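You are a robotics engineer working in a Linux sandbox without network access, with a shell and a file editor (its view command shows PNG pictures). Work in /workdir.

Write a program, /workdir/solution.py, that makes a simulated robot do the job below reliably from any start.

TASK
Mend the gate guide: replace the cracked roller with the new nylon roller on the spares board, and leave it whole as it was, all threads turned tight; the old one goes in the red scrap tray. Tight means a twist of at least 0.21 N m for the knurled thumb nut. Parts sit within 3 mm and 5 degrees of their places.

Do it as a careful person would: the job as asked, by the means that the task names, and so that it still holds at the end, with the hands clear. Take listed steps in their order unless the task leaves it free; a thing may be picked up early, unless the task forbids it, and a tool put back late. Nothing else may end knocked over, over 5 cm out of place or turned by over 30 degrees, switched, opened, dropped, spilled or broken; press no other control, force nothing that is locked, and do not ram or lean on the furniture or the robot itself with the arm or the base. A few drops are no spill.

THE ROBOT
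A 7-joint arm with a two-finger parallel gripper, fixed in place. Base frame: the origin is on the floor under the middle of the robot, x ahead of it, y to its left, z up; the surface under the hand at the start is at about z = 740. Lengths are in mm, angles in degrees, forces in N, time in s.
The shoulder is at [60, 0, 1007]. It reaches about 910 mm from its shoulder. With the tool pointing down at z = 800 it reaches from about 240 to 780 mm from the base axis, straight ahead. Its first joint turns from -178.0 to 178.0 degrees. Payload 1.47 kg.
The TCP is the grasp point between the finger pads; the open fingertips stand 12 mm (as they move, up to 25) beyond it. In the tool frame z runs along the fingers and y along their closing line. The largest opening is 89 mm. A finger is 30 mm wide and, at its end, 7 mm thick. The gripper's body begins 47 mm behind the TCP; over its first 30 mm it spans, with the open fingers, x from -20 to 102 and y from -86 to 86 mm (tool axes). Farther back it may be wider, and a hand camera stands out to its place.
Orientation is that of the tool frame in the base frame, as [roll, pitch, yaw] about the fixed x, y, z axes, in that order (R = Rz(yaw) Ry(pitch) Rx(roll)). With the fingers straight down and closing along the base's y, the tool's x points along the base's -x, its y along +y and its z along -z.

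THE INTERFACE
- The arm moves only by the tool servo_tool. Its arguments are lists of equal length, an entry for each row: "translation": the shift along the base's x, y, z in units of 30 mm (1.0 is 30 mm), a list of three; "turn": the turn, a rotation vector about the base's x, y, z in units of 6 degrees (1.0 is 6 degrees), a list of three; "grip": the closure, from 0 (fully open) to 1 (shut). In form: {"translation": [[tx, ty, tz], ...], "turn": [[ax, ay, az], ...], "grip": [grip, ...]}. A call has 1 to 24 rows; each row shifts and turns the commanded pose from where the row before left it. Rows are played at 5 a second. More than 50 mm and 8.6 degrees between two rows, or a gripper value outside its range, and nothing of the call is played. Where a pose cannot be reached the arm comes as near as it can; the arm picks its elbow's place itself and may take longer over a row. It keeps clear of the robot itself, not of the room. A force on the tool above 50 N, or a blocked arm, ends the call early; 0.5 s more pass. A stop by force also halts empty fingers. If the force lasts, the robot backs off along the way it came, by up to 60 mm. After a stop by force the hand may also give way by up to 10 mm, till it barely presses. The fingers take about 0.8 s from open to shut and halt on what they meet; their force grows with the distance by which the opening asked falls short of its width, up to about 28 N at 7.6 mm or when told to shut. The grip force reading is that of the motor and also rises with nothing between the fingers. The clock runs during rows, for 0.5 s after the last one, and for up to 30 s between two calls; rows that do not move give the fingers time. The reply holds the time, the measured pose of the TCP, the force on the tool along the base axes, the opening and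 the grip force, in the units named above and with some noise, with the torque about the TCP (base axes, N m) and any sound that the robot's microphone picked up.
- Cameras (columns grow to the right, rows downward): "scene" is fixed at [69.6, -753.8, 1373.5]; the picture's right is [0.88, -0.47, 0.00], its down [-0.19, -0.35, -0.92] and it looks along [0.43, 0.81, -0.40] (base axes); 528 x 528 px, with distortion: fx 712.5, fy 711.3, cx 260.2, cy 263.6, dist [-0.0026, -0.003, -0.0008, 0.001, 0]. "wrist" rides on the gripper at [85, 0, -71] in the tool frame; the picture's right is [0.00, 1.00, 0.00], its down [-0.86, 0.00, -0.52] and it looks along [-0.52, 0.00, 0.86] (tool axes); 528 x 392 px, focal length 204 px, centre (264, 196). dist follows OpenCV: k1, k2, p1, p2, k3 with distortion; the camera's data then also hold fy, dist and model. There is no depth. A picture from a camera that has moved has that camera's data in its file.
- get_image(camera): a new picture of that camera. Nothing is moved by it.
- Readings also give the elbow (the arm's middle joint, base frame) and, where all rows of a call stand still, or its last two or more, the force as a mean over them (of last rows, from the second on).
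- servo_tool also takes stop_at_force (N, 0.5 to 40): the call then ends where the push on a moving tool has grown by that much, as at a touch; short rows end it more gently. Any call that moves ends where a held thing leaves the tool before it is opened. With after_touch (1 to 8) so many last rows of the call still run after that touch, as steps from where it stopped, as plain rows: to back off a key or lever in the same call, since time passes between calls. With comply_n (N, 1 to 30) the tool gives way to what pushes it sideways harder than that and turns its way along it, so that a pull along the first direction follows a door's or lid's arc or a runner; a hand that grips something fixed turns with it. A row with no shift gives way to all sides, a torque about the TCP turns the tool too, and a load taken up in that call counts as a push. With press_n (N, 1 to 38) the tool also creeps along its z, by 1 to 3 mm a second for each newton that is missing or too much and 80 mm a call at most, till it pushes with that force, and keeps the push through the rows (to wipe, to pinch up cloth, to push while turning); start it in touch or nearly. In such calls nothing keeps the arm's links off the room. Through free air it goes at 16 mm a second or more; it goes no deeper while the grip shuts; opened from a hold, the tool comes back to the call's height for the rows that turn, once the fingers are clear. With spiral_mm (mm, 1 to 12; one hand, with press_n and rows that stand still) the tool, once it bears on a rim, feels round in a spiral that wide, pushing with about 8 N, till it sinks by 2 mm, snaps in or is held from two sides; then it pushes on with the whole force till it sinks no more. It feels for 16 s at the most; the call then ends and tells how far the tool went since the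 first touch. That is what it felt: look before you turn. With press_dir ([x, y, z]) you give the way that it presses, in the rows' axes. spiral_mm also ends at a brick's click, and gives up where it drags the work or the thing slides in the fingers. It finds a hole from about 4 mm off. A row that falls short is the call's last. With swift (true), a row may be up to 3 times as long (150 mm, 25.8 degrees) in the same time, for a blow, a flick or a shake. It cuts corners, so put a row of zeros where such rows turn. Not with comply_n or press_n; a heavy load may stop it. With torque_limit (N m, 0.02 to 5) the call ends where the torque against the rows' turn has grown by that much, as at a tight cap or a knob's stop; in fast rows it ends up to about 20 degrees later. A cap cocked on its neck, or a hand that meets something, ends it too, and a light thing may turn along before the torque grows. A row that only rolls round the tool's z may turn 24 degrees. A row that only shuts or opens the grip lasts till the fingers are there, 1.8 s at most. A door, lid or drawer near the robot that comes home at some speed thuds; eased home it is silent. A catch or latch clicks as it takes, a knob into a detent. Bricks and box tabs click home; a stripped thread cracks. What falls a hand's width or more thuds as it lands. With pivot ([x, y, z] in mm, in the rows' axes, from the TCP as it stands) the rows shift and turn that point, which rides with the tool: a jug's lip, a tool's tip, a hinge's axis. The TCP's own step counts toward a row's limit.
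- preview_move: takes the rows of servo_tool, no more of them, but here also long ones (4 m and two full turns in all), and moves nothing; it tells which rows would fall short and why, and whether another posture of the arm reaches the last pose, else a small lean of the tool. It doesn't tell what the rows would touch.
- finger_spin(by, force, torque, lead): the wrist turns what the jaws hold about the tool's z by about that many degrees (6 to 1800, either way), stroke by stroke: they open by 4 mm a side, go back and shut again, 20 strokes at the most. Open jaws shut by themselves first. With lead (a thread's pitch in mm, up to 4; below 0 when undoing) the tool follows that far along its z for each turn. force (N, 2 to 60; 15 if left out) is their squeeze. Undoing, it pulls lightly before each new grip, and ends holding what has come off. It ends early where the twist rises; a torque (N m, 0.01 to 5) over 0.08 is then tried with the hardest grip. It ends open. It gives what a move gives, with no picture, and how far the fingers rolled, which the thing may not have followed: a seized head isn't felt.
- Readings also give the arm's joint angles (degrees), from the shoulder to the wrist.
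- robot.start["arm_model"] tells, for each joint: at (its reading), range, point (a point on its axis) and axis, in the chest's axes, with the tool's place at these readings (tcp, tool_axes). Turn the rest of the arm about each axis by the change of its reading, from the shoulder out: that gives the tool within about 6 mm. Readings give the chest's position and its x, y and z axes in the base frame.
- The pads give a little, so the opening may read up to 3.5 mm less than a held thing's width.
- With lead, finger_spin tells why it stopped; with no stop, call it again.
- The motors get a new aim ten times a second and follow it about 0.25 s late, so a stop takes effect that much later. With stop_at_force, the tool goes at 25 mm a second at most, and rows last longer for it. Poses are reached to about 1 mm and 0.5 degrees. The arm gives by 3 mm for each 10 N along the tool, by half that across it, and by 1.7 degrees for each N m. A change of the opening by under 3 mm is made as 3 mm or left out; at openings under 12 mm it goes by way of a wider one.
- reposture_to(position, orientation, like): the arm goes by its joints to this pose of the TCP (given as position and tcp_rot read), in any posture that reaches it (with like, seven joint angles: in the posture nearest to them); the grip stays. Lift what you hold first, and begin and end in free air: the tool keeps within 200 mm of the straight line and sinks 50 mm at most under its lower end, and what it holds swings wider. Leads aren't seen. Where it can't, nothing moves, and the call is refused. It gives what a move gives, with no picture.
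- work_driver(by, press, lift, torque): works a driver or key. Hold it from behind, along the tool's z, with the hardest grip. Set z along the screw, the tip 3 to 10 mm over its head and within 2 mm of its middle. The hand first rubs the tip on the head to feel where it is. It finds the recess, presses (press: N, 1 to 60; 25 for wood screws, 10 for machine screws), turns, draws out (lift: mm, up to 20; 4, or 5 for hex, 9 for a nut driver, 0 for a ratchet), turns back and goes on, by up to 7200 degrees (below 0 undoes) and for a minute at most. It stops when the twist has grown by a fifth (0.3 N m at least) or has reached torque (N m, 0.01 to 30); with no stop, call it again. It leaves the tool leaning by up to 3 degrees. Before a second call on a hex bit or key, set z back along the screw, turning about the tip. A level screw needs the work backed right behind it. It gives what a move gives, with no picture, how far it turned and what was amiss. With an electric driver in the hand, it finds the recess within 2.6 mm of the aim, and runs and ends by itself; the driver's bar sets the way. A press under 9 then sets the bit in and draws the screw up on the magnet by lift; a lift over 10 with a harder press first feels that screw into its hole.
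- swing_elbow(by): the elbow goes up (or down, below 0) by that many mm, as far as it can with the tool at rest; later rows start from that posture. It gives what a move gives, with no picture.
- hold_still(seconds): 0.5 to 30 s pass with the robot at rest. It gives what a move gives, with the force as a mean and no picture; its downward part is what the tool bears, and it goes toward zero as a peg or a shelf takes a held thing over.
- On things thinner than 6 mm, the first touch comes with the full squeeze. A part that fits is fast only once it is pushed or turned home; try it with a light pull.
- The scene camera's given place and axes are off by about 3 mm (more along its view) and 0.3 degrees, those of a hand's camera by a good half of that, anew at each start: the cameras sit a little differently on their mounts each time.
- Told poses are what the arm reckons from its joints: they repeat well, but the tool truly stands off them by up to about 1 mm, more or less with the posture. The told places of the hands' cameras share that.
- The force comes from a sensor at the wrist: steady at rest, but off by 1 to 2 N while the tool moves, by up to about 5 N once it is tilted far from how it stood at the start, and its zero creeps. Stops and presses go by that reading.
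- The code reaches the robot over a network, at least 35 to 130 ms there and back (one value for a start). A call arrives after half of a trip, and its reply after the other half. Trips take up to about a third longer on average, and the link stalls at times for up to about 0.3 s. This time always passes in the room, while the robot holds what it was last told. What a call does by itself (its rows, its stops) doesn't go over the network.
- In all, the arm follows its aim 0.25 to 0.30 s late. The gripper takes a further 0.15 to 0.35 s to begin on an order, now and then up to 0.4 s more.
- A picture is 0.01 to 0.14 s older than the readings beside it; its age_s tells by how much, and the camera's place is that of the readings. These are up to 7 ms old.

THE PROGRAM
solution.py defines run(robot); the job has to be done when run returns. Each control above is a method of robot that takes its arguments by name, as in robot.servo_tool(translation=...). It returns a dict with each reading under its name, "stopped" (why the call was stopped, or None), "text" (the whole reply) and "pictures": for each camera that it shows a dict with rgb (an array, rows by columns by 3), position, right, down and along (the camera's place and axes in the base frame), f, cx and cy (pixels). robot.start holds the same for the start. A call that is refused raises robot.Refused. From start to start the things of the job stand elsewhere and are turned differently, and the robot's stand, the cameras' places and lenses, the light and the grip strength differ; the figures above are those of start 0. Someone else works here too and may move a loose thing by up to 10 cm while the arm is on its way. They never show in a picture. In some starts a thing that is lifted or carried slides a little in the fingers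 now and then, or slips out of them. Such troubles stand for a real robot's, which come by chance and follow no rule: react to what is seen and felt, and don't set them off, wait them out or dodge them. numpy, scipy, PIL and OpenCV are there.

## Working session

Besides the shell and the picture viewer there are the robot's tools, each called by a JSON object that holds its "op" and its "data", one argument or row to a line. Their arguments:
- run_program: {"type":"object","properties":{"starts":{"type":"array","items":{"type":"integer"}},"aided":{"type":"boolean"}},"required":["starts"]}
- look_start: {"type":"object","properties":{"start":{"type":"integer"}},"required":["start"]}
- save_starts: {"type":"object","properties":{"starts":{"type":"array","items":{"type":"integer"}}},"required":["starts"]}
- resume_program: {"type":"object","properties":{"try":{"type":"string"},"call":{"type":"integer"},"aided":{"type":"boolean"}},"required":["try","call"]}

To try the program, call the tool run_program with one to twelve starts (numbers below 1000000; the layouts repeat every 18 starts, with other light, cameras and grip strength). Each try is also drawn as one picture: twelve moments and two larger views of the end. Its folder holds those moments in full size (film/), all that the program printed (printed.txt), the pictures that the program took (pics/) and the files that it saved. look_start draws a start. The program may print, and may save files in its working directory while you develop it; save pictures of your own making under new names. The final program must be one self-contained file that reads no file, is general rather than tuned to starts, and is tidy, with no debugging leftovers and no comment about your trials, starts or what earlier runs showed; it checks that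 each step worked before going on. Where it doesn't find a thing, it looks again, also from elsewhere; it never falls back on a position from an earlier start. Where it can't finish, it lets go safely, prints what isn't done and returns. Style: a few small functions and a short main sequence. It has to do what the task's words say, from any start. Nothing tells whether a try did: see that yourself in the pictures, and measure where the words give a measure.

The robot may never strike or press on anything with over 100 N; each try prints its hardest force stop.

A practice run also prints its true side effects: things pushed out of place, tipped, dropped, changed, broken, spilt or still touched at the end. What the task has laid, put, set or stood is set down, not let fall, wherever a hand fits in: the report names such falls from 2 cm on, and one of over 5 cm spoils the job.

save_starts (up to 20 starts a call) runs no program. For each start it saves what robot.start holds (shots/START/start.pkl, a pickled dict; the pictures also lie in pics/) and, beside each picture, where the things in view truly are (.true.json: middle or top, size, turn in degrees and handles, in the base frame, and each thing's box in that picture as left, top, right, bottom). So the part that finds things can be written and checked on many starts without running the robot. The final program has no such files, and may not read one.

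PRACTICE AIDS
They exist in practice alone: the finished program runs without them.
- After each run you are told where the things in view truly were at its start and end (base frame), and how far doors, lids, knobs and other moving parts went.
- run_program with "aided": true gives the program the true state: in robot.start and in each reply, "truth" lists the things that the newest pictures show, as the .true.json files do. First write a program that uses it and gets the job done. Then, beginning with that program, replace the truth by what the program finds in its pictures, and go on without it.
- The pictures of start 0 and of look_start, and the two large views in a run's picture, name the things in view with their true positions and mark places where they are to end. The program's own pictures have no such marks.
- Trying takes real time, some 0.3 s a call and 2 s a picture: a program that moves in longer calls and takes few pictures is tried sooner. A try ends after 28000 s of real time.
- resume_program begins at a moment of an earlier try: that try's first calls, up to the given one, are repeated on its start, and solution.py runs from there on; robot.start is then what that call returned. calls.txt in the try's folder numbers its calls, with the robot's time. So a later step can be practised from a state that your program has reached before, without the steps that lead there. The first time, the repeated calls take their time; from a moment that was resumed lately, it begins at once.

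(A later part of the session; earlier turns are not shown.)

```bash
cd /workdir; cat src/3_arm.py src/4_bench.py
```

```text
# ---------------------------------------------------------------- the arm

class Arm:
    """Moves the hand on from the pose that it measures, and keeps track of the part that it holds."""

    def __init__(self, robot):
        self.robot, self.held = robot, None
        self.offset, self.slant = None, None        # the part's middle in the tool frame; its tilt plus the lean
        self.note(robot.start)
        self.asked = self.opening

    def note(self, reply):
        """Takes in a reply; gives why the call was stopped, or an empty text."""
        self.joints, self.opening = reply["joint angles"], reply["gripper_width"]
        self.axes = Rotation.from_euler("xyz", reply["tcp_rot"], degrees=True).as_matrix()
        position, (x, y, z) = reply["position"], self.axes.T
        yaw = bearing(position) + wrap(math.degrees(math.atan2(y[X], -y[Y])) - bearing(position))
        if abs(yaw - bearing(position) + self.joints[6]) > 270:
            yaw -= math.copysign(360, self.joints[6])
        self.pose = pose_of(position, position[Z], yaw, math.degrees(math.atan2(x[Z], -z[Z])))
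        if self.held:
            self.held.pose = self.carried(self.pose)
            if abs(self.opening - self.held.width) > 4:
                self.held = None
                raise Mishap("the fingers don't hold it")
        return reply["stopped"] or ""

    def carried(self, pose):
        """The held part's pose with the hand at this pose."""
        return np.r_[pose[:3] + tool_axes(pose) @ self.offset, pose[YAW], self.slant - pose[TILT]]

    def rows(self, poses):
        turns = Rotation.from_matrix([self.axes] + [tool_axes(pose) for pose in poses])
        return {"translation": (np.diff([self.pose, *poses], axis=0)[:, :3] / 30).tolist(),
                "turn": ((turns[1:] * turns[:-1].inv()).as_rotvec(degrees=True) / 6).tolist(),
                "grip": [float(np.clip(1 - self.asked / FULL_OPENING, 0, 1))] * len(poses)}

    def can_reach(self, pose):
        return "fall short" not in self.robot.preview_move(**self.rows(np.linspace(self.pose, pose, 13)[1:]))["text"]

    def follow(self, path, speed, **options):
        """Goes through the poses in straight lines; tells whether the stop force, if any, was met."""
        poses = []
        for start, end in zip([self.pose, *path], path):
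            count = max(np.linalg.norm((end - start)[:3]) * 5 / speed, np.linalg.norm((end - start)[3:]) / 8, 1)
            poses += list(np.linspace(start, end, math.ceil(count - 1e-6) + 1)[1:])
        rows = self.rows(poses)
        for first in range(0, len(poses), 24):
            stopped = self.note(self.robot.servo_tool(**{k: v[first:first + 24] for k, v in rows.items()}, **options))
            if stopped and not (options and "force on the tool changed" in stopped):
                raise Mishap(f"the arm was stopped: {stopped}")
            if stopped:
                return True
        return False

    def settle(self, pose):
        """Goes to a pose close by, and works off what the joints' friction leaves of the way."""
        for near in np.arange(0.4, 0.8, 0.05):
            if gap(self.pose, pose) < near and np.abs(self.pose - pose).max() < 1:
                return
            self.follow([pose, pose], 40)

    def feel(self, pose, force, speed=15):
        """Goes to a pose slowly; tells whether it touched something on the way."""
        return self.follow([pose], speed, stop_at_force=force)

    def lift(self, height):
        """Goes straight up; lets go of a part that doesn't come along freely."""
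        top = shifted(self.pose, height * UP)
        if not self.held:
            self.follow([top], 100)
        elif all(self.feel(top, 9, 25) for _ in range(2)):
            self.open(self.held.width + 16)
            raise Mishap("it is caught")

    def open(self, opening):
        self.held, self.asked = None, opening
        self.note(self.robot.servo_tool(translation=[[0, 0, 0]], turn=[[0, 0, 0]], grip=[1 - opening / FULL_OPENING]))

    def grip(self, part, tilt=0.0):
        self.open(0)
        self.hold(part, tilt)

    def hold(self, part, tilt=0.0):
        """Takes it that the shut fingers have the part, if the opening agrees."""
        if abs(self.opening - part.width) > 3:
            raise Mishap(f"the fingers shut to {self.opening} mm")
        self.offset = (part.pose[:3] - self.pose[:3]) @ self.axes * [1, 0, 1]
        self.held, self.asked, self.slant = part, 0, tilt + self.pose[TILT]

    def spin(self, by, torque):
        """Screws the nut between the fingers down (or up, below 0); gives why that stopped."""
        self.held = None
        stopped = self.note(self.robot.finger_spin(by=by, lead=math.copysign(PITCH, by), force=25, torque=torque))
        self.asked = self.opening
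        return stopped

    def straighten(self):
        """Brings the elbow back over the line from the shoulder to the hand, if the arm can."""
        turn = Rotation.from_matrix(self.axes).as_euler("xyz", degrees=True).tolist()
        like = [bearing(self.pose), -15, 0, 110, 0, 85, bearing(self.pose) - self.pose[YAW]]
        try:
            self.note(self.robot.reposture_to(position=self.pose[:3].tolist(), orientation=turn, like=like))
        except self.robot.Refused:
            print("the arm keeps its posture")

    def picture(self, camera):
        self.note(self.robot.hold_still(seconds=0.5))
        return Picture(camera, self.robot.get_image(camera="wrist")["pictures"]["wrist"], self.opening)


# ---------------------------------------------------------------- the bench

def make_roller(name, colour, along):
    return Thing(name, colour, (40, 40), cylinder(39.5, 38.5), (along, 46), finger_room=18)


def make_spacer(along):
    return Thing("spacer", "brass", (24, 12), cylinder(23, 9), (along, 72))


def make_nut(along):
    return Thing("thumb nut", "brass", (30, 10), cylinder(28.5, 7.1), (along, 98), collar=6, finger_room=4)


class Bench:
    """Knows where the things are, looks for them, and takes the hand about among them."""

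    def __init__(self, robot):
        self.arm, self.camera = Arm(robot), Camera()
        self.guide = Thing("guide", "grey", (190, 100, 12), block(187.4, 98.5, 0) + 4.5 * UP)
        self.tray = Thing("tray", "red", (150, 130, 35))
        self.tray.body = self.tray.body[(np.abs(self.tray.body[:, :2]) > (68, 58)).any(axis=1)]
        self.placard = Thing("placard", "white", (0, 460, 297))
        self.bridge = Thing("bridge", "grey", (136, 32, 8), block(135.4, 32.3, 0) + 3.4 * UP, (0, 83))
        self.nuts = [make_nut(45), make_nut(-45)]
        self.old, self.spacer = make_roller("cracked roller", "olive", 45), make_spacer(45)
        self.new = make_roller("new roller", "white", 45)
        self.sound = [make_roller("sound roller", "white", -45), make_spacer(-45)]
        studs = [Thing("stud", "grey", (12, 86), seat=(along, 55)) for along in (45, -45)]
        self.things = [self.bridge, *self.nuts, self.old, self.spacer, *self.sound, *studs]
        for part in self.things:
            part.mounted = True
        self.things += [self.guide, self.tray, self.placard, self.new]
        self.spots = None                               # points on the table, with the free room round each
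        self.bumps = np.zeros((0, 3))                   # where the fingers met something that wasn't seen
        self.marks = None                               # points on the guide's plate, with the details they show

    def seat_of(self, part):
        along, height = part.seat
        return pose_of(self.guide.pose[:3] + along * heading(self.guide.pose[YAW]), TABLE + height, self.guide.pose[YAW])

    def set_guide(self, pose):
        self.guide.pose = pose
        for part in self.things:
            if part.mounted:
                part.pose = self.seat_of(part)

    def others(self, *but):
        return [thing for thing in self.things if thing.pose is not None and thing not in but]

    def obstacles(self, *but):
        return np.vstack([self.bumps] + [placed(thing.body, thing.pose) for thing in self.others(*but)])

    def go(self, goal, opening=FULL_OPENING):
        """Takes the hand over whatever is in the way to a pose, or as low over it as is clear.
        A held part is carried low, so that it would not fall far."""
        arm, part = self.arm, self.arm.held
        width = part.width if part else max(opening, arm.opening)
        between = np.array([(-15, -width / 2, -47), (15, width / 2, fingertip(min(opening, arm.opening)))])
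        if part:
            local = (placed(np.vstack([part.body, [-part.foot * UP]]), part.pose) - arm.pose[:3]) @ arm.axes
            between = np.array([local.min(axis=0), local.max(axis=0)])
        boxes, points = np.vstack([hand_boxes(width), [between]]), self.obstacles(part)
        steps = max(gap(goal, arm.pose) / 10, np.linalg.norm((goal - arm.pose)[3:]) / 4, 1)
        path = np.linspace(arm.pose, goal, 2 * math.ceil(steps / 2) + 1)
        sag = part.sag if part else 0
        clear = [max(over_table(pose, boxes) + 22, over_things(pose, boxes, points, 10) + sag) for pose in path]
        end = pose_of(goal, max(goal[Z], clear[-1]), *goal[3:])
        path[:, Z] = np.maximum(ndimage.maximum_filter1d(clear, 5), TABLE if part else path[:, Z])
        if path[0, Z] > arm.pose[Z] + 2:
            arm.lift(path[0, Z] - arm.pose[Z])
        arm.asked = 0 if part else opening
        arm.follow([*path[2::2], end], 110 if part else 200)

    def picture(self, *hidden):
        picture = self.arm.picture(self.camera)
        for thing in hidden:
            picture.hide(placed(thing.outline, thing.pose))
        return picture

    def overview(self, point, hidden=(), lean=30):
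        """A picture from high up, from as nearly over the point as the arm reaches."""
        yaw = bearing(point)
        self.go(pose_of(SHOULDER + np.clip(gap(point, SHOULDER) - 40, 380, 680) * heading(yaw), SURVEY, yaw, lean))
        return self.picture(*hidden)

    def survey(self):
        """Finds the guide, the camera's true mount, the cracked roller, the placard and the free table."""
        self.arm.follow([pose_of(self.arm.pose, max(SURVEY, self.arm.pose[Z]), *self.arm.pose[3:])], 150)
        whole = [(self.guide.outline, "grey")] + [(part.outline + (part.seat[0], 0, part.seat[1] - 6), part.colour)
                                                  for part in (*self.nuts, self.bridge)]
        self.find_guide(whole)
        self.camera.wood = None
        above = self.overview(self.guide.pose)
        self.placard.pose = find_placard(above, self.guide.pose)
        pictures = []
        for turn in (-135, -45, 45, 135):
            self.go(pose_of(self.guide.pose, CLOSE_LOOK + 25, bearing(self.guide.pose) + turn))
            pictures.append(self.picture())
        pose, quality = fit(pictures, whole, self.guide.pose, (X, Y, YAW), (10, 6, 3, 2, 2), calibrate=True)
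        if quality < 0.5:
            raise Mishap("the guide doesn't show clearly")
        self.set_guide(fit(pictures, whole[1:3], pose, (X, Y, YAW), (2, 2))[0])
        self.map_table([above, *pictures])
        self.tell_rollers_apart(pictures)
        self.learn_plate()
        for nut in self.nuts:
            nut.mirage += self.rise_of(nut)

    def find_guide(self, whole):
        start = bearing(self.arm.pose)
        for turn in (0, -40, 40, -80, 80, -120):
            point = SHOULDER + 520 * heading(np.clip(start + turn * math.copysign(1, start), -130, 130))
            self.camera.wood = None
            picture = self.overview(point)
            for guess in patches([picture], self.guide, point, 560, [TABLE + 6], 0.4):
                guess[YAW] = bearing(guess) + wrap(guess[YAW] - bearing(guess), 180)
                pose, quality = fit([picture], whole[:3], guess, (X, Y, YAW))
                nuts = [shifted(pose, nut.seat[0] * heading(pose[YAW]) + (nut.seat[1] - 6) * UP) for nut in self.nuts]
                if quality > 0.4 and sum(map(picture.cover, self.nuts, nuts)) > 0.9:
                    return self.set_guide(pose)
        raise Mishap("the guide isn't to be seen")

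    def map_table(self, pictures):
        points = grid(self.guide.pose, 400, TABLE)
        wood = np.max([picture.seen("wood", points) for picture in pictures], axis=0) > 0.5
        room = 4 * ndimage.distance_transform_edt(np.pad(ndimage.binary_closing(wood, iterations=2), 1))[1:-1, 1:-1]
        self.spots = np.column_stack([points[::4, ::4].reshape(-1, 3), room[::4, ::4].ravel()])

    def room_at(self, points):
        """How far bare table reached round each of these points when it was mapped."""
        return self.spots[np.linalg.norm(self.spots[:, None, :2] - np.array(points)[:, :2], axis=2).argmin(axis=0), 3]

    def tell_rollers_apart(self, pictures):
        """The cracked roller is the discoloured one."""
        for picture in pictures:
            for part in (self.bridge, *self.nuts):
                picture.hide(placed(part.body, part.pose))
        old, sound = (sum((picture.seen("olive", points) - picture.seen("white", points)).mean() for picture in pictures)
                      for points in (placed(part.body * 0.8, part.pose) for part in (self.old, self.sound[0])))
        if abs(old - sound) < 0.1:
            raise Mishap("it doesn't show which roller is cracked")
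        if old < sound:
            for part in (self.old, self.new, self.spacer, *self.sound):
                part.seat = (-part.seat[0], part.seat[1])
            self.set_guide(self.guide.pose)

    def close_look(self, *hidden):
        """A picture from the one place over the guide that all its measures are taken from."""
        if max(abs(self.arm.joints[2]), abs(self.arm.joints[4])) > 70:
            self.go(pose_of(SHOULDER + 400 * heading(bearing(self.guide.pose)), SURVEY, self.guide.pose[YAW]))
            self.arm.straighten()
        self.go(pose_of(self.guide.pose, CLOSE_LOOK, self.guide.pose[YAW]))
        picture = self.picture(*hidden)
        return picture, *fit_thing([picture], self.guide, self.guide.pose, (X, Y, YAW), (10, 5, 2, 2))

    def learn_plate(self):
        """Notes the look of the guide's plate, which from then on stands for the studs."""
        picture, pose, quality = self.close_look(*(part for part in self.things if part.mounted))
        if quality < 0.45 or gap(pose, self.guide.pose) > 4:
            raise Mishap("the guide has moved")
        points = block(self.guide.length + 6, self.guide.width + 6, 0, step=1.5) + self.guide.height / 2 * UP
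        pixels = picture.project(placed(points, self.guide.pose))
        clear = sample(picture.visible, pixels) > 0.9
        self.marks = points[clear], [sample(image, pixels[clear]) for image in picture.details]

    def look_at_guide(self):
        """Measures the guide's place anew, as it is loose and shifts while it is worked on."""
        for _ in range(TRIES):
            picture, pose, _ = self.close_look()
            pose, likeness = max((track(picture, *self.marks, guess) for guess in (pose, self.guide.pose)),
                                 key=lambda result: result[1])
            if likeness > 0.55:
                near = gap(pose, self.guide.pose) < 8
                self.set_guide(pose)
                if near:
                    return picture
                continue
            picture = self.overview(self.guide.pose)
            for guess in patches([picture], self.guide, self.guide.pose, 280, [TABLE + 6], 0.4)[:1]:
                guess[YAW] = self.guide.pose[YAW] + wrap(guess[YAW] - self.guide.pose[YAW], 180)
                self.set_guide(fit_thing([picture], self.guide, guess, (X, Y, YAW))[0])
        raise Mishap("the guide isn't to be seen")

    def rise_of(self, part):
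        """How far above its seat a part shows on its stud."""
        picture = self.look_at_guide()
        seat = self.seat_of(part)
        part.pose, quality = max((fit_thing([picture], part, shifted(seat, rise * UP), (Z,), (4, 2, 2)) for rise in (0, 4, 8)),
                                 key=lambda result: result[1])
        if quality < 0.4 or picture.cover(part, part.pose) < 0.4 or not self.seated(part):
            part.pose, part.mounted = seat, False
            self.find(part)
        if not part.mounted:
            raise Mishap("it isn't on its stud")
        return part.pose[Z] - seat[Z] - part.mirage

    def seated(self, part):
        seat = self.seat_of(part)
        askew = not part.round and abs(wrap(part.pose[YAW] - seat[YAW], 180)) > 4
        return gap(part.pose, seat) < 4 and not askew and -6 < part.pose[Z] - seat[Z] < (12 if part.collar else 6)

    def find_tray(self):
        """Looks for the tray round the guide, and measures it from over it."""
        for aside in (0, 0, 250, 0, -250, 0):
            point = self.guide.pose if self.tray.pose is None else self.tray.pose
            point = point[:3] + aside * heading(bearing(point) + 90)
            picture = self.overview(point)
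            for guess in patches([picture], self.tray, point, 480, [TABLE + 17.5], 0.5)[:1]:
                self.tray.pose, quality = max((fit_thing([picture], self.tray, guess + (0, 0, 0, turn, 0), (X, Y, YAW))
                                               for turn in (0, 90)), key=lambda result: result[1])
                if quality > 0.35 and gap(self.tray.pose, point) < 120:
                    return
        raise Mishap("the scrap tray isn't to be seen")

    def find(self, part):
        """Finds a part: near where it was last, or else by looking over the bench."""
        if part.pose is not None and (self.examine(part, part.pose) or self.examine(part, self.guide.pose)):
            return
        hidden, tried = self.look_alikes(part) + [self.guide] * (part is self.bridge), []
        for turn, (out, lean) in itertools.product((0, 28, -28, 56, -56), ((gap(self.guide.pose, SHOULDER), 30), (480, 5))):
            point = SHOULDER + out * heading(bearing(self.guide.pose) + turn)
            picture = self.overview(point, hidden, lean)
            guesses = [guess for guess in patches([picture], part, point, 520, [TABLE + part.height + 5], 0.2, lone=2)
                       if self.within_reach(guess) and all(gap(guess, other) > 40 for other in tried)]
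            for guess in guesses[:3]:
                if self.examine(part, guess):
                    return
                tried.append(guess)
        raise Mishap("it isn't to be seen")

    def take_stock(self):
        """Measures the loose parts anew, as a mishap may have shifted them."""
        for part in (*self.nuts, self.spacer, self.bridge, self.new):
            if part.pose is not None and not part.mounted:
                self.examine(part, part.pose)

    def look_alikes(self, part):
        """The things that could be taken for the part."""
        return [thing for thing in self.others(part) if thing is self.placard or (thing.round and part.round
                and thing.colour == part.colour)]

    def within_reach(self, point):
        """Whether a point is neither too near, nor too far, nor by the wall behind the placard."""
        placard = self.placard.pose
        return 250 < gap(point, SHOULDER) < 880 and (placard is None or (point - placard)[:3] @ heading(placard[YAW]) < 50)

    def at_rest(self, part, pose):
        """The pose seen, set onto the guide's plate, the tray's floor, the spares board or the table."""
        if self.guide.covers(pose) or self.tray.covers(pose):
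            floor = TABLE + (12 if self.guide.covers(pose) else 4)
        else:
            floor = TABLE + (15 if pose[Z] - part.depth(pose) > TABLE + 7 else 0)
        if abs(pose[TILT]) < 2.5:
            pose[TILT] = 0
        if part.collar and not pose[TILT] and pose[Z] < floor + part.foot - 2:
            pose[TILT] = 180
        if pose[TILT] % 45 == 0 and abs(floor + part.depth(pose) - pose[Z]) < 6:
            pose[Z] = floor + part.depth(pose)
        return pose

    def examine(self, part, near, again=True):
        """Looks for a part from two sides of a place, and notes its pose if it is there.
        One that shows some way off is measured again from over it."""
        point, out = pose_of(near, TABLE + 25)[:3], bearing(near)
        boxes, points = hand_boxes(FULL_OPENING), self.obstacles(part)
        for lean, turn, back in itertools.product((15, 30, 45, 55, -5), (0, 45, -45), (105, 150)):
            views = [hand_pose(point, (10, side, back), out + turn, lean) for side in (-60, 60)]
            if all(reachable(view) and over_things(view, boxes, points, 12) < view[Z] + 20 for view in views):
                break
        else:
            return False
        pictures = []
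        for view in views:
            self.go(view)
            pictures.append(self.picture(*self.look_alikes(part)))
        heights = TABLE + part.foot + np.arange(0, 100, 12)
        guesses = patches(pictures, part, point, 160, heights, 0.15) if part.round else bars(pictures, part, point, 200, heights)
        pose = recognise(pictures, part, [near, *guesses[:3], self.seat_of(part)])
        if pose is None or not self.within_reach(pose):
            return False
        part.pose = self.at_rest(part, pose)
        part.mounted = self.seated(part)
        return gap(pose, near) < 30 or not again or self.examine(part, pose, False)
```

```bash
cd /workdir; cat src/5_job.py; cat dev/build.sh dev/hook.py dev/torture.py dev/drop.py dev/ed.py
```

```text
# ---------------------------------------------------------------- handling

def grasp_pose(part, yaw, lean=0, tilt=0, shift=0):
    """The hand's pose with the pads on the part, as deep as there is room under them."""
    along = shift - (np.clip(lean / 2.5, -9, 9) if abs(wrap(tilt, 180)) < 45 else 0)
    pose = hand_pose(part.pose, (along, 0, fingertip(part.width) - 8), yaw, lean)
    under = part.depth(part.pose) if part.round else part.height / 2 - shift * heading(tilt)[Y]
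    lowest = part.pose[Z] - under + (part.finger_room if tilt == 0 else 2)
    pose[Z] = over_table(pose, hand_boxes(part.width)[:4]) - TABLE + lowest
    return pose


def plan_grasp(bench, part):
    """The best clear grasp (pose, opening, the part's tilt along the hand's heading), or None. For a
    fallen part that is the one from which leaning the hand brings it nearest to upright."""
    yaw, tilt = part.pose[3:]
    ways = [(yaw, tilt), (yaw + 180, -tilt)]
    if part.round and tilt % 180 == 0:
        ways = [(bench.guide.pose[YAW] + turn, tilt) for turn in range(0, 360, 15)]
    if part.round and tilt:
        ways += [(yaw, tilt - math.copysign(360 if part.collar else 180, tilt)) for yaw, tilt in ways]
    shifts = (0, 8, -8) if part.round else (0, 15, -15, 30, -30)

    def cost(choice):
        spare, (yaw, tilt), lean, shift = choice
        left = 0 if part is bench.old else tilt + lean - np.clip(tilt + lean, LEAN_BACK, LEAN_OUT)
        wanted = bearing(part.pose) if lean else bench.guide.pose[YAW]
        return 3 * abs(left) + abs(lean) + 0.03 * abs(wrap(yaw - wanted)) - 3 * spare + 2 * abs(shift)

    points = bench.obstacles(part)
    for spare, (yaw, tilt), lean, shift in sorted(itertools.product((20, 9), ways, range(LEAN_BACK, LEAN_OUT, 7), shifts), key=cost):
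        pose, boxes = grasp_pose(part, yaw, lean, tilt, shift), hand_boxes(part.width + spare)
        if reachable(pose) and reachable(shifted(pose, 50 * UP)) and over_table(pose, boxes[4:]) < pose[Z] - 4:
            if over_things(pose, boxes, points, 3) < pose[Z] + 2 and bench.arm.can_reach(pose):
                return pose, part.width + spare, tilt
    return None


def plan_push(bench, part):
    """The shut fingers' first and last pose for a push, lengthwise, to where the part has most room."""
    points, body, boxes, pushes = bench.obstacles(part), placed(part.body, part.pose), hand_boxes(0), []
    turns = range(0, 360, 45 if part.round and part.pose[TILT] % 180 == 0 else 180)
    hands = ((90, 0), (-90, 0), (0, 0), (180, 0), (90, 30), (-90, 30))
    for turn, (side, lean), aside in itertools.product(turns, hands, (0, 9, -9)):
        yaw = part.pose[YAW] + turn
        way, half = heading(yaw), ((body - part.pose[:3]) @ heading(yaw)).max()
        behind = part.pose[:3] - (half + 21) * way + aside * heading(yaw + 90)
        start = hand_pose(behind, (-lean / 2.5, 0, fingertip(0)), yaw + side, lean)
        start[Z] = over_table(start, boxes[:4]) + max(part.pose[Z] - part.depth(part.pose) - TABLE, 0) + 2
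        for distance in range(-10, 190, 10):
            end, middle = shifted(start, (distance + 10) * way), part.pose[:3] + distance * way
            blocked = distance > 0 and np.linalg.norm(points - middle - half * way - 3 * UP, axis=1).min() < 7
            if blocked or not reachable(end) or over_things(end, boxes, points, 2) > end[Z] + 1:
                break
            room = min(np.linalg.norm((points - middle)[:, :2], axis=1).min(), bench.room_at([middle])[0] + 15)
            if distance > 10:
                pushes.append((min(room + distance / 6, 75) - distance / 30 - abs(aside) / 3 - lean / 10, start, end))
    if not pushes:
        raise Mishap("there is no room to take hold of it")
    return max(pushes, key=lambda push: push[0])[1:]


def nudge(bench, part):
    """Pushes a part that is hemmed in out into the open."""
    arm, (start, end) = bench.arm, plan_push(bench, part)
    bench.go(start, 0)
    descend(bench, start)
    arm.feel(end, 6, 25)
    part.pose = shifted(part.pose, (arm.pose - start)[:3] * (1, 1, 0))
    arm.follow([shifted(arm.pose, (start - end)[:3] * 5 / gap(start, end))], 40)


def descend(bench, pose):
    """Lowers the empty fingers from over a pose; notes where they meet something on the way."""
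    arm = bench.arm
    arm.settle(pose_of(pose, arm.pose[Z], *pose[3:]))
    if arm.feel(pose, 5, 25) and arm.pose[Z] > pose[Z] + 2:
        tips = [(0, side * (arm.opening / 2 + 6), fingertip(arm.opening)) for side in (1, -1)]
        bench.bumps = np.vstack([bench.bumps[-4:], arm.pose[:3] + tips @ arm.axes.T])
        raise Mishap("something is in the fingers' way")


def find_grasp(bench, part):
    """Finds a part that was loose, makes room round it if need be, and gives a grasp for it;
    None if it turns out to sit on its stud."""
    for _ in range(TRIES):
        bench.find(part)
        if part.mounted:
            return None
        grasp = plan_grasp(bench, part)
        if grasp:
            return grasp
        nudge(bench, part)
    raise Mishap("there is no room to take hold of it")


def pick_up(bench, part, grasp):
    """Hovers over a loose part, makes sure that it is still there, and grips it."""
    pose, opening, tilt = grasp
    bench.go(pose, opening)
    seen, quality = fit_thing([bench.picture()], part, part.pose, (X, Y), (4, 2, 2))
    if quality < 0.25 or gap(seen, part.pose) > 6:
        raise Mishap("it has moved")
    if not part.round:                                  # its end lies right under the camera, so this is the best measure
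        pose, part.pose = pose + seen - part.pose, seen
    descend(bench, pose)
    bench.arm.grip(part, tilt)
    bench.bumps = bench.bumps[:0]


def free_spot(bench):
    """The hand's pose for standing the held part on free table in front of the guide."""
    arm, part, guide = bench.arm, bench.arm.held, bench.guide.pose
    lean, points, boxes = np.clip(arm.slant, LEAN_BACK, LEAN_OUT), bench.obstacles(part), hand_boxes(part.width + 20)
    again = LEAN_BACK if abs(arm.slant - lean) > 45 else 0
    spots = bench.spots[bench.spots[:, 3] > 55]
    ahead = math.copysign(90, wrap(bearing(guide) - guide[YAW])) + guide[YAW]
    front = guide[:3] - 150 * heading(ahead) + 2.5 * part.seat[0] * heading(guide[YAW])
    costs = [gap(spot, front) + 0.3 * gap(spot, part.pose) - 0.7 * min(spot[3], 100) for spot in spots]
    for spot in spots[np.argsort(costs)]:
        turns = [bearing(spot) + turn for turn in (0, 30, -30, 60, -60)]
        for yaw in turns if abs(lean) > 5 else [guide[YAW], *turns]:
            rest = pose_of(spot, TABLE, yaw, arm.slant - lean)
            rest[Z] += part.depth(rest)
            body = placed(part.body[::7], rest)
            if bench.room_at(body).min() < 35 or np.linalg.norm((points[:, None] - body)[..., :2], axis=2).min() < 42:
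                continue
            poses = [hand_pose(rest, arm.offset, yaw, tilt) for tilt in (lean, again)]
            if all(reachable(pose) and over_things(pose, boxes, points, 8) < pose[Z] for pose in poses):
                if arm.can_reach(poses[0]):
                    return poses[0]
    raise Mishap("there is no free place for it")


def set_down(bench, pose):
    """Lowers the held part till it or the hand bears, and lets go."""
    arm, part = bench.arm, bench.arm.held
    bench.go(pose)
    low = pose_of(pose, max(pose[Z] - 8, over_table(pose, hand_boxes(part.width)) - 2), *pose[3:])
    if arm.feel(low, 2.5) and arm.pose[Z] > pose[Z] + 4:
        arm.feel(low, 4)
    if arm.pose[Z] > max(pose[Z], low[Z]) + 16:
        bench.spots[np.linalg.norm(bench.spots[:, :2] - pose[:2], axis=1) < 70, 3] = 0
        raise Mishap("something is under it")
    part.pose[Z] = pose[Z] + part.pose[Z] - arm.pose[Z]
    arm.open(part.width + 16)


def let_go(bench):
    """Frees the hand after a mishap: a part is put down, never dropped."""
    arm = bench.arm
    if arm.held:
        arm.held.mounted = False
        set_down(bench, free_spot(bench))
    elif arm.opening < 45:
        arm.open(min(arm.opening + 14, FULL_OPENING))


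# ---------------------------------------------------------------- the steps of the job

def reach_round(bench, part, rise=0.0):
    """Brings the open fingers round a part on its stud."""
    part.pose = shifted(bench.seat_of(part), np.clip(rise, 0, NUT_RISE) * UP)
    pose = grasp_pose(part, part.pose[YAW])
    bench.go(pose, part.width + 18)
    descend(bench, pose)
    bench.arm.settle(pose)


def pulls_off(arm, nut):
    """Grips a nut and pulls lightly; lets go again if its thread still holds it."""
    arm.grip(nut)
    if arm.feel(shifted(arm.pose, 6 * UP), 8, 5):
        arm.open(nut.width + 16)
    return arm.held is nut


def unscrew(bench, nut):
    """Ends with the nut in the hand. At the very end of its thread it may turn no more, yet lift off."""
    arm = bench.arm
    for turns in range(12):
        reach_round(bench, nut, bench.rise_of(nut))
        if turns > 2 and pulls_off(arm, nut):
            return
        if "still held" in arm.spin(-1800, 0.6):
            nut.pose = pose_of(arm.pose, bench.seat_of(nut)[Z] + NUT_RISE + 2)
            return arm.hold(nut)
    raise Mishap("it doesn't come off")


def tighten(bench, nut):
    """Turns a nut till the twist is reached with the nut down on the bridge."""
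    for _ in range(8):
        tight = "rose to the torque" in bench.arm.spin(1800, TIGHT)
        if tight:
            bench.arm.spin(40, TIGHT + 0.1)             # a last nip, as far as the fingers hold
        rise = bench.rise_of(nut)
        if tight and rise < 2:
            return
        reach_round(bench, nut, rise)
    raise Mishap("it doesn't get tight")


def take(bench, part):
    """Ends with the part in the hand, off its stud."""
    arm = bench.arm
    grasp = None if part.mounted else find_grasp(bench, part)
    if grasp:
        return pick_up(bench, part, grasp)
    if part in bench.nuts:
        unscrew(bench, part)
    else:
        bench.look_at_guide()
        reach_round(bench, part)
        part.mounted = False
        arm.grip(part)
        part.mounted = True
    try:
        arm.lift(STUD_TIP + 2 + part.foot - part.pose[Z])
    finally:
        part.mounted = False


def lay_aside(bench, part):
    take(bench, part)
    set_down(bench, free_spot(bench))


def scrap(bench, part):
    for _ in range(TRIES):
        bench.find_tray()
        if not part.mounted:
            bench.find(part)
            if bench.tray.covers(part.pose, 12) and part.pose[Z] < TABLE + 32:
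                return
        take(bench, part)
        arm, middle = bench.arm, bench.tray.pose
        rest = pose_of(middle, TABLE + 4 + part.depth(part.pose))
        poses = [hand_pose(rest, arm.offset, yaw, arm.pose[TILT] + lean)
                 for lean in (0, 10, 20, 30) for yaw in (arm.pose[YAW], bearing(rest))]
        set_down(bench, next((pose for pose in poses if reachable(shifted(pose, 50 * UP))), poses[-1]))
    raise Mishap("it doesn't stay in the tray")


def slide_on(bench, part):
    """Lowers the held part over its stud. Where it catches, it tries again a little to each side."""
    arm, seat = bench.arm, bench.seat_of(part)
    rise, slack = (NUT_RISE, 2.0) if part in bench.nuts else (0.0, part.sag + 4)
    home = hand_pose(shifted(seat, rise * UP), arm.offset, seat[YAW], arm.slant)
    bench.go(home)
    height = min(arm.pose[Z], home[Z] + STUD_TIP + 4 + part.foot - seat[Z] - rise)
    if arm.feel(pose_of(home, height, *home[3:]), 4):                   # it hangs lower than it did
        height = arm.pose[Z] + 3
    for radius, angle in [(0, 0), *itertools.product((1.1, 2.2), (180, 0, 130, 310, 230, 50, 90, 270))]:
        aim = shifted(home, radius * heading(seat[YAW] + angle))
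        arm.settle(pose_of(aim, height, *aim[3:]))
        if not arm.feel(shifted(aim, -6 * UP), 4):
            raise Mishap("it met no seat")
        if arm.pose[Z] < home[Z] + slack:
            part.mounted = True
            return
        height = arm.pose[Z] + 3
        arm.lift(3)
    raise Mishap("it doesn't go onto its stud")


def fetch(bench, part):
    """Ends with the part upright in the hand, or found on its stud. One that has fallen over or is
    hard to get at is first stood on free table."""
    for _ in range(TRIES):
        grasp = find_grasp(bench, part)
        if not grasp:
            return
        if not grasp[0][TILT] and not part.pose[TILT] and gap(grasp[0], part.pose) < 1:
            bench.look_at_guide()
            return pick_up(bench, part, grasp)
        pick_up(bench, part, grasp)
        set_down(bench, free_spot(bench))
    raise Mishap("it doesn't stand upright")


def put_on(bench, part):
    if not part.mounted:
        fetch(bench, part)
    if bench.arm.held:
        slide_on(bench, part)
    elif part in bench.nuts:
        reach_round(bench, part, bench.rise_of(part))
    if part in bench.nuts:
        return tighten(bench, part)
    bench.arm.open(part.width + 16)
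    bench.rise_of(part)


def attempt(bench, what, step, *arguments):
    """Does a step, again after each mishap; tells whether it got done."""
    for again in range(TRIES):
        try:
            let_go(bench)
            if again:
                bench.take_stock()
            step(bench, *arguments)
            return True
        except (Mishap, bench.arm.robot.Refused) as mishap:
            print(f"{what}: {mishap}")
    return False


def withdraw(bench):
    pose = bench.arm.pose
    bench.go(pose_of(SHOULDER + 400 * heading(bearing(pose)), SURVEY, pose[YAW]))


def run(robot):
    bench = Bench(robot)
    steps = [("find the guide", Bench.survey), ("find the scrap tray", Bench.find_tray),
             ("find the new roller", Bench.find, bench.new)]
    steps += [(f"take off the {part.name}", lay_aside, part) for part in (*bench.nuts, bench.bridge, bench.spacer)]
    steps += [("put the cracked roller in the scrap tray", scrap, bench.old)]
    steps += [(f"put on the {part.name}", put_on, part) for part in (bench.new, bench.spacer, bench.bridge, *bench.nuts)]
    while steps and attempt(bench, *steps[0]):
        steps.pop(0)
    attempt(bench, "take the hand away", withdraw)
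    print("Not done: " + "; ".join(step[0] for step in steps) if steps else "The gate guide is mended.")
#!/bin/sh
# usage: build.sh [extra dev files]; no argument gives the final program
cd /workdir && cat src/[1-9]_*.py "$@" > solution.py && python3 -m py_compile solution.py && rm -rf __pycache__ && wc -l solution.py


# ======== development hooks ========
import pickle as _pk, time as _time, builtins as _bi, traceback as _tb
np.set_printoptions(precision=2, suppress=True, linewidth=220)
_LOG = open('log.txt', 'w'); _S = {'t': 0, 'n': 0, 'truth': None, 'bench': None}
def log(*a): _bi.print('%6.1f' % _S['t'], *a, file=_LOG, flush=True)
def print(*a): log('PRINT', *a); _bi.print('%.0f' % _S['t'], *a)
class _Robot:
    def __init__(s, r): s.r = r; s.start = r.start; s.Refused = r.Refused; s.calls = 0; s.last = r.start
    def __getattr__(s, name):
        def call(**kw):
            rep = getattr(s.r, name)(**kw); s.calls += 1
            if rep.get('truth'): _S['truth'] = rep['truth']
            if name == 'get_image':
                p = dict(rep['pictures'][kw['camera']]); p['truth'] = rep.get('truth'); p['w'] = s.last['gripper_width']; p['tcp'] = s.last['position']
                p['tag'] = _tb.extract_stack()[-4].name if _tb.extract_stack()[-4].name != 'w' else _tb.extract_stack()[-5].name
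                p['mount'] = _S['bench'].camera.mount; p['wood'] = _S['bench'].camera.wood
                p['things'] = [(t.name, None if t.pose is None else t.pose.copy(), t.mounted) for t in _S['bench'].things]
                _pk.dump(p, open('p%03d.pkl' % _S['n'], 'wb')); log('   pic', _S['n'], p['tag'], 'call', s.calls); _S['n'] += 1
            elif name == 'preview_move':
                if 'fall short' in rep['text']: log('   preview', rep['text'][:200])
            else:
                _S['t'] = rep['time']; s.last = rep
                if name != 'hold_still':
                    log('     #%d' % s.calls, name[:6], len(kw.get('grip', [])), kw.get('stop_at_force', ''), rep['position'], rep['tcp_rot'], 'F', rep['wrist_force'], 'Mz', rep['moment'][2], 'w', rep['gripper_width'],
                        'j', [round(rep['joint angles'][k]) for k in (2, 4, 6)], rep.get('fingers rolled', ''), (rep['stopped'] or '')[:90])
            return rep
        return call
def _short(v):
    if isinstance(v, Thing): return v.name + ('' if v.pose is None else str(v.pose))
    if isinstance(v, (Bench, Arm, Picture)): return ''
    if isinstance(v, (list, tuple)): return '(' + ' '.join(_short(x) for x in v[:4]) + ')'
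    if isinstance(v, np.ndarray) and v.size > 8: return '..'
    return '%.2f' % v if isinstance(v, float) else str(v)
def _truth(v):
    if not isinstance(v, Thing) or v.pose is None or not _S['truth']: return ''
    key = {'new roller': 'nylon roller', 'guide': 'gate guide base', 'tray': 'red scrap', 'placard': 'leaflet'}.get(v.name, v.name)
    T = [t for t in _S['truth'] if key in t['name'] and 'centre' in t]
    if not T: return 'TRUTH none'
    t = min(T, key=lambda t: gap(t['centre'], v.pose)); return 'TRUTH %s %s %s' % (t['centre'], t['yaw'], t['tilt'])
def _wrap(owner, name, before=True):
    f = owner[name] if isinstance(owner, dict) else getattr(owner, name)
    def w(*a, **k):
        if before: log('>', name, *[_short(x) for x in a[:2]])
        t0 = _time.process_time(); r = f(*a, **k)
        log('<', name, *[_short(x) for x in a[1:2]], '=', _short(r), *[_truth(x) for x in a[1:2]], 'cpu %.1f' % (_time.process_time() - t0)); return r
    if isinstance(owner, dict): owner[name] = w
    else: setattr(owner, name, w)
_fit = fit
def fit(pictures, solids, pose, free, *a, **k):
    r = _fit(pictures, solids, pose, free, *a, **k)
    if _tb.extract_stack()[-3].name != 'recognise': log('    fit', solids[0][1], len(solids), 'from', np.array(pose), 'by', r[0] - pose, 'q %.2f' % r[1], pictures[0].camera.mount if k else '')
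    elif r[1] > 0.4: log('      hyp', r[0], 'q %.2f' % r[1])
    return r
_track = track
def track(*a):
    r = _track(*a); log('    track', r[0], 'like %.2f' % r[1]); return r
for _n in ('lay_aside', 'scrap', 'put_on', 'slide_on', 'pick_up', 'nudge', 'set_down', 'unscrew', 'tighten'): _wrap(globals(), _n)
for _n in ('plan_grasp', 'free_spot', 'patches', 'find_placard'): _wrap(globals(), _n, False)
for _n in ('find', 'rise_of', 'find_tray', 'survey'): _wrap(Bench, _n)
_init = Bench.__init__
def _init2(self, robot): _init(self, robot); _S['bench'] = self
Bench.__init__ = _init2
_run = run
def run(robot):
    _run(_Robot(robot))


# ======== development: many drops of one part ========
_servo0 = _Robot.__getattr__
import random as _rd
def _getattr(s, name):
    call = _servo0(s, name)
    if name != 'servo_tool': return call
    def servo(**kw):
        b = _S['bench']; part = b.arm.held if b else None
        if part is None or kw['grip'][0] < 1 or _S.get('way', 1e9) > 1e8: return call(**kw)
        d = np.cumsum(np.linalg.norm(kw['translation'], axis=1) * 30); n = len(d)
        if d[-1] < _S['way']: _S['way'] -= d[-1]; return call(**kw)
        k = int(np.searchsorted(d, _S['way'])); _S['way'] = 1e9; m = min(n, k + 3)
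        g = 1 - (part.width + 8) / 89
        call(**dict(kw, translation=kw['translation'][:m], turn=kw['turn'][:m], grip=[1.0] * k + [g] * (m - k))); z = dict(translation=[[0, 0, 0]], turn=[[0, 0, 0]])
        rep = call(grip=[g], **z); log('PRINT', 'DROP', part.name, 'at', ((np.array(rep['position']) - b.guide.pose[:3]) @ thing_axes(b.guide.pose) + (0, 0, 746)).round())
        return call(grip=[1.0], **z)
    return servo
_Robot.__getattr__ = _getattr
def _cycle(b, part, n, rng, off=None, on=None):
    for i in range(n):
        _S['way'] = rng.uniform(5, 150)
        if not attempt(b, 'off ' + part.name, off or lay_aside, part): return False
        _S['way'] = rng.uniform(90, 290)
        if not attempt(b, 'on ' + part.name, on or put_on, part): return False
    _S['way'] = 1e9
    return attempt(b, 'off ' + part.name, off or lay_aside, part)
def _nut_on(b, nut):
    if not nut.mounted: fetch(b, nut)
    if b.arm.held: slide_on(b, nut); b.arm.open(46)
    b.rise_of(nut)
def _run(robot):
    b = Bench(robot); rng = _rd.Random(int(robot.start['pictures']['wrist']['rgb'].sum()) + SEED)
    def job():
        for step in [("guide", Bench.survey), ("tray", Bench.find_tray), ("new", Bench.find, b.new), ('n', lay_aside, b.nuts[0])]:
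            if not attempt(b, *step): return False
        if not _cycle(b, b.nuts[1], N.get('nut', 0), rng, on=_nut_on): return False
        for key, part in (('bridge', b.bridge), ('spacer', b.spacer)):
            if not _cycle(b, part, N.get(key, 0), rng): return False
        if N.get('old') and not _cycle(b, b.old, N['old'], rng): return False
        if N.get('new'):
            if not attempt(b, 'scrap', scrap, b.old) or not attempt(b, 'on', put_on, b.new): return False
            return _cycle(b, b.new, N['new'], rng)
        return True
    ok = job(); _S['way'] = 1e9
    attempt(b, 'away', withdraw); print('END', ok)


# ======== development: injected drops ========
import random as _rd
_servo0 = _Robot.__getattr__
def _getattr(s, name):
    call = _servo0(s, name)
    if name != 'servo_tool': return call
    def servo(**kw):
        b = _S['bench']; part = b.arm.held if b else None
        if 'rng' not in _S: _S['rng'] = _rd.Random(int(s.start['pictures']['wrist']['rgb'].sum()) + SEED); _S['drops'] = {}; _S['part'] = None
        rng = _S['rng']
        if part is not _S['part']:
            _S['part'] = part
            if part is not None:
                key = (id(part), b.new.mounted or not b.old.mounted and b.tray.covers(b.old.pose))
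                _S['rows'] = rng.uniform(1, 28) if rng.random() < PDROP.get(part.name, PDROP['all']) and not _S['drops'].get(key) else 1e9
                if _S['rows'] < 1e9: _S['drops'][key] = 1
        n = len(kw['grip'])
        if part is None or kw['grip'][0] < 1: return call(**kw)
        if _S['rows'] >= n: _S['rows'] -= n; return call(**kw)
        k = int(_S['rows']); _S['rows'] = 1e9; m = min(n, k + 3)
        g = 1 - (part.width + 8) / 89
        kw2 = dict(kw, translation=kw['translation'][:m], turn=kw['turn'][:m], grip=[1.0] * k + [g] * (m - k))
        call(**kw2); z = dict(translation=[[0, 0, 0]], turn=[[0, 0, 0]])
        rep = call(grip=[g], **z); log('PRINT', 'DROP', part.name, 'at', (np.array(rep['position']) - b.guide.pose[:3]) @ thing_axes(b.guide.pose) + (0, 0, 746))
        return call(grip=[1.0], **z)
    return servo
_Robot.__getattr__ = _getattr
H,V,A,B,J=['/workdir/src/'+n for n in ('1_head.py','2_vision.py','3_arm.py','4_bench.py','5_job.py')]
def sub(f,a,b):
    s=open(f).read(); assert s.count(a)==1,(s.count(a),f,a); open(f,'w').write(s.replace(a,b))
def between(f,a,b,new):
    s=open(f).read(); i=s.index(a); j=s.index(b,i) if b else len(s); open(f,'w').write(s[:i]+new+s[j:])
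```

```bash
cd /workdir; dev/build.sh dev/hook.py; cat dev/rep.py; cat dev/lg.sh
```

```text
1203 solution.py
import sys,re
for run in sys.argv[1:]:
    T=open(run+'/log.txt').read().split('\n'); out=[]; ins=None; likes=[]
    for l in T:
        if ' finger ' in l:
            m=re.search(r'j \[.*?\] (\S*) ?(.*)',l); w=m.group(2)
            out.append('%s%s'%(m.group(1).split('.')[0],'' if not w else 'H' if 'still held' in w else 'T' if 'rose to the torque' in w else '<'+w[:60]+'>'))
        elif '< rise_of' in l: out.append('(%s)'%re.search(r'= (\S+)',l).group(1)[:4])
        elif '> slide_on' in l: ins=0
        elif ins is not None and 'servo' in l and re.search(r'servo_ \d+ 4 ',l) and 'stopped' in l: ins+=1
        elif '< slide_on' in l: out.append('%s:%d'%(l.split()[3][:3],ins)); ins=None
        elif 'PRINT' in l: out.append('!%s %s!'%(l.split()[0],l.split('PRINT')[1][:75]))
        elif ' like ' in l: likes.append(float(l.split()[-1]))
        elif '< find ' in l and 'TRUTH [' in l:
            p=[float(v) for v in re.search(r'\[(.*?)\]',l).group(1).split()]; t=eval(re.search(r'TRUTH (\[.*?\])',l).group(1))
            d=((p[0]-t[0])**2+(p[1]-t[1])**2)**.5; tt=int(l.split(' cpu')[0].split()[-1])
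            if d>3.2 or p[4] or tt>3: out.append('FIND%s%s/%s'%(l.split()[0],[round(v) for v in p],t+[tt]))
        elif 'repost' in l: out.append('REPOST')
    print(run.split('/')[-1],'like>=%.2f'%min(likes or [0]),' '.join(out))
#!/bin/sh
# lg.sh RUN from to [all]
if [ -n "$4" ]; then F='zzzz'; else F='     #\|    track\|fit grey 1'; fi
awk -v a=$2 -v b=$3 '$1>=a && $1<=b' /workdir/runs/$1/log.txt | grep -v "$F" | sed 's/  */ /g' | cut -c1-200
```

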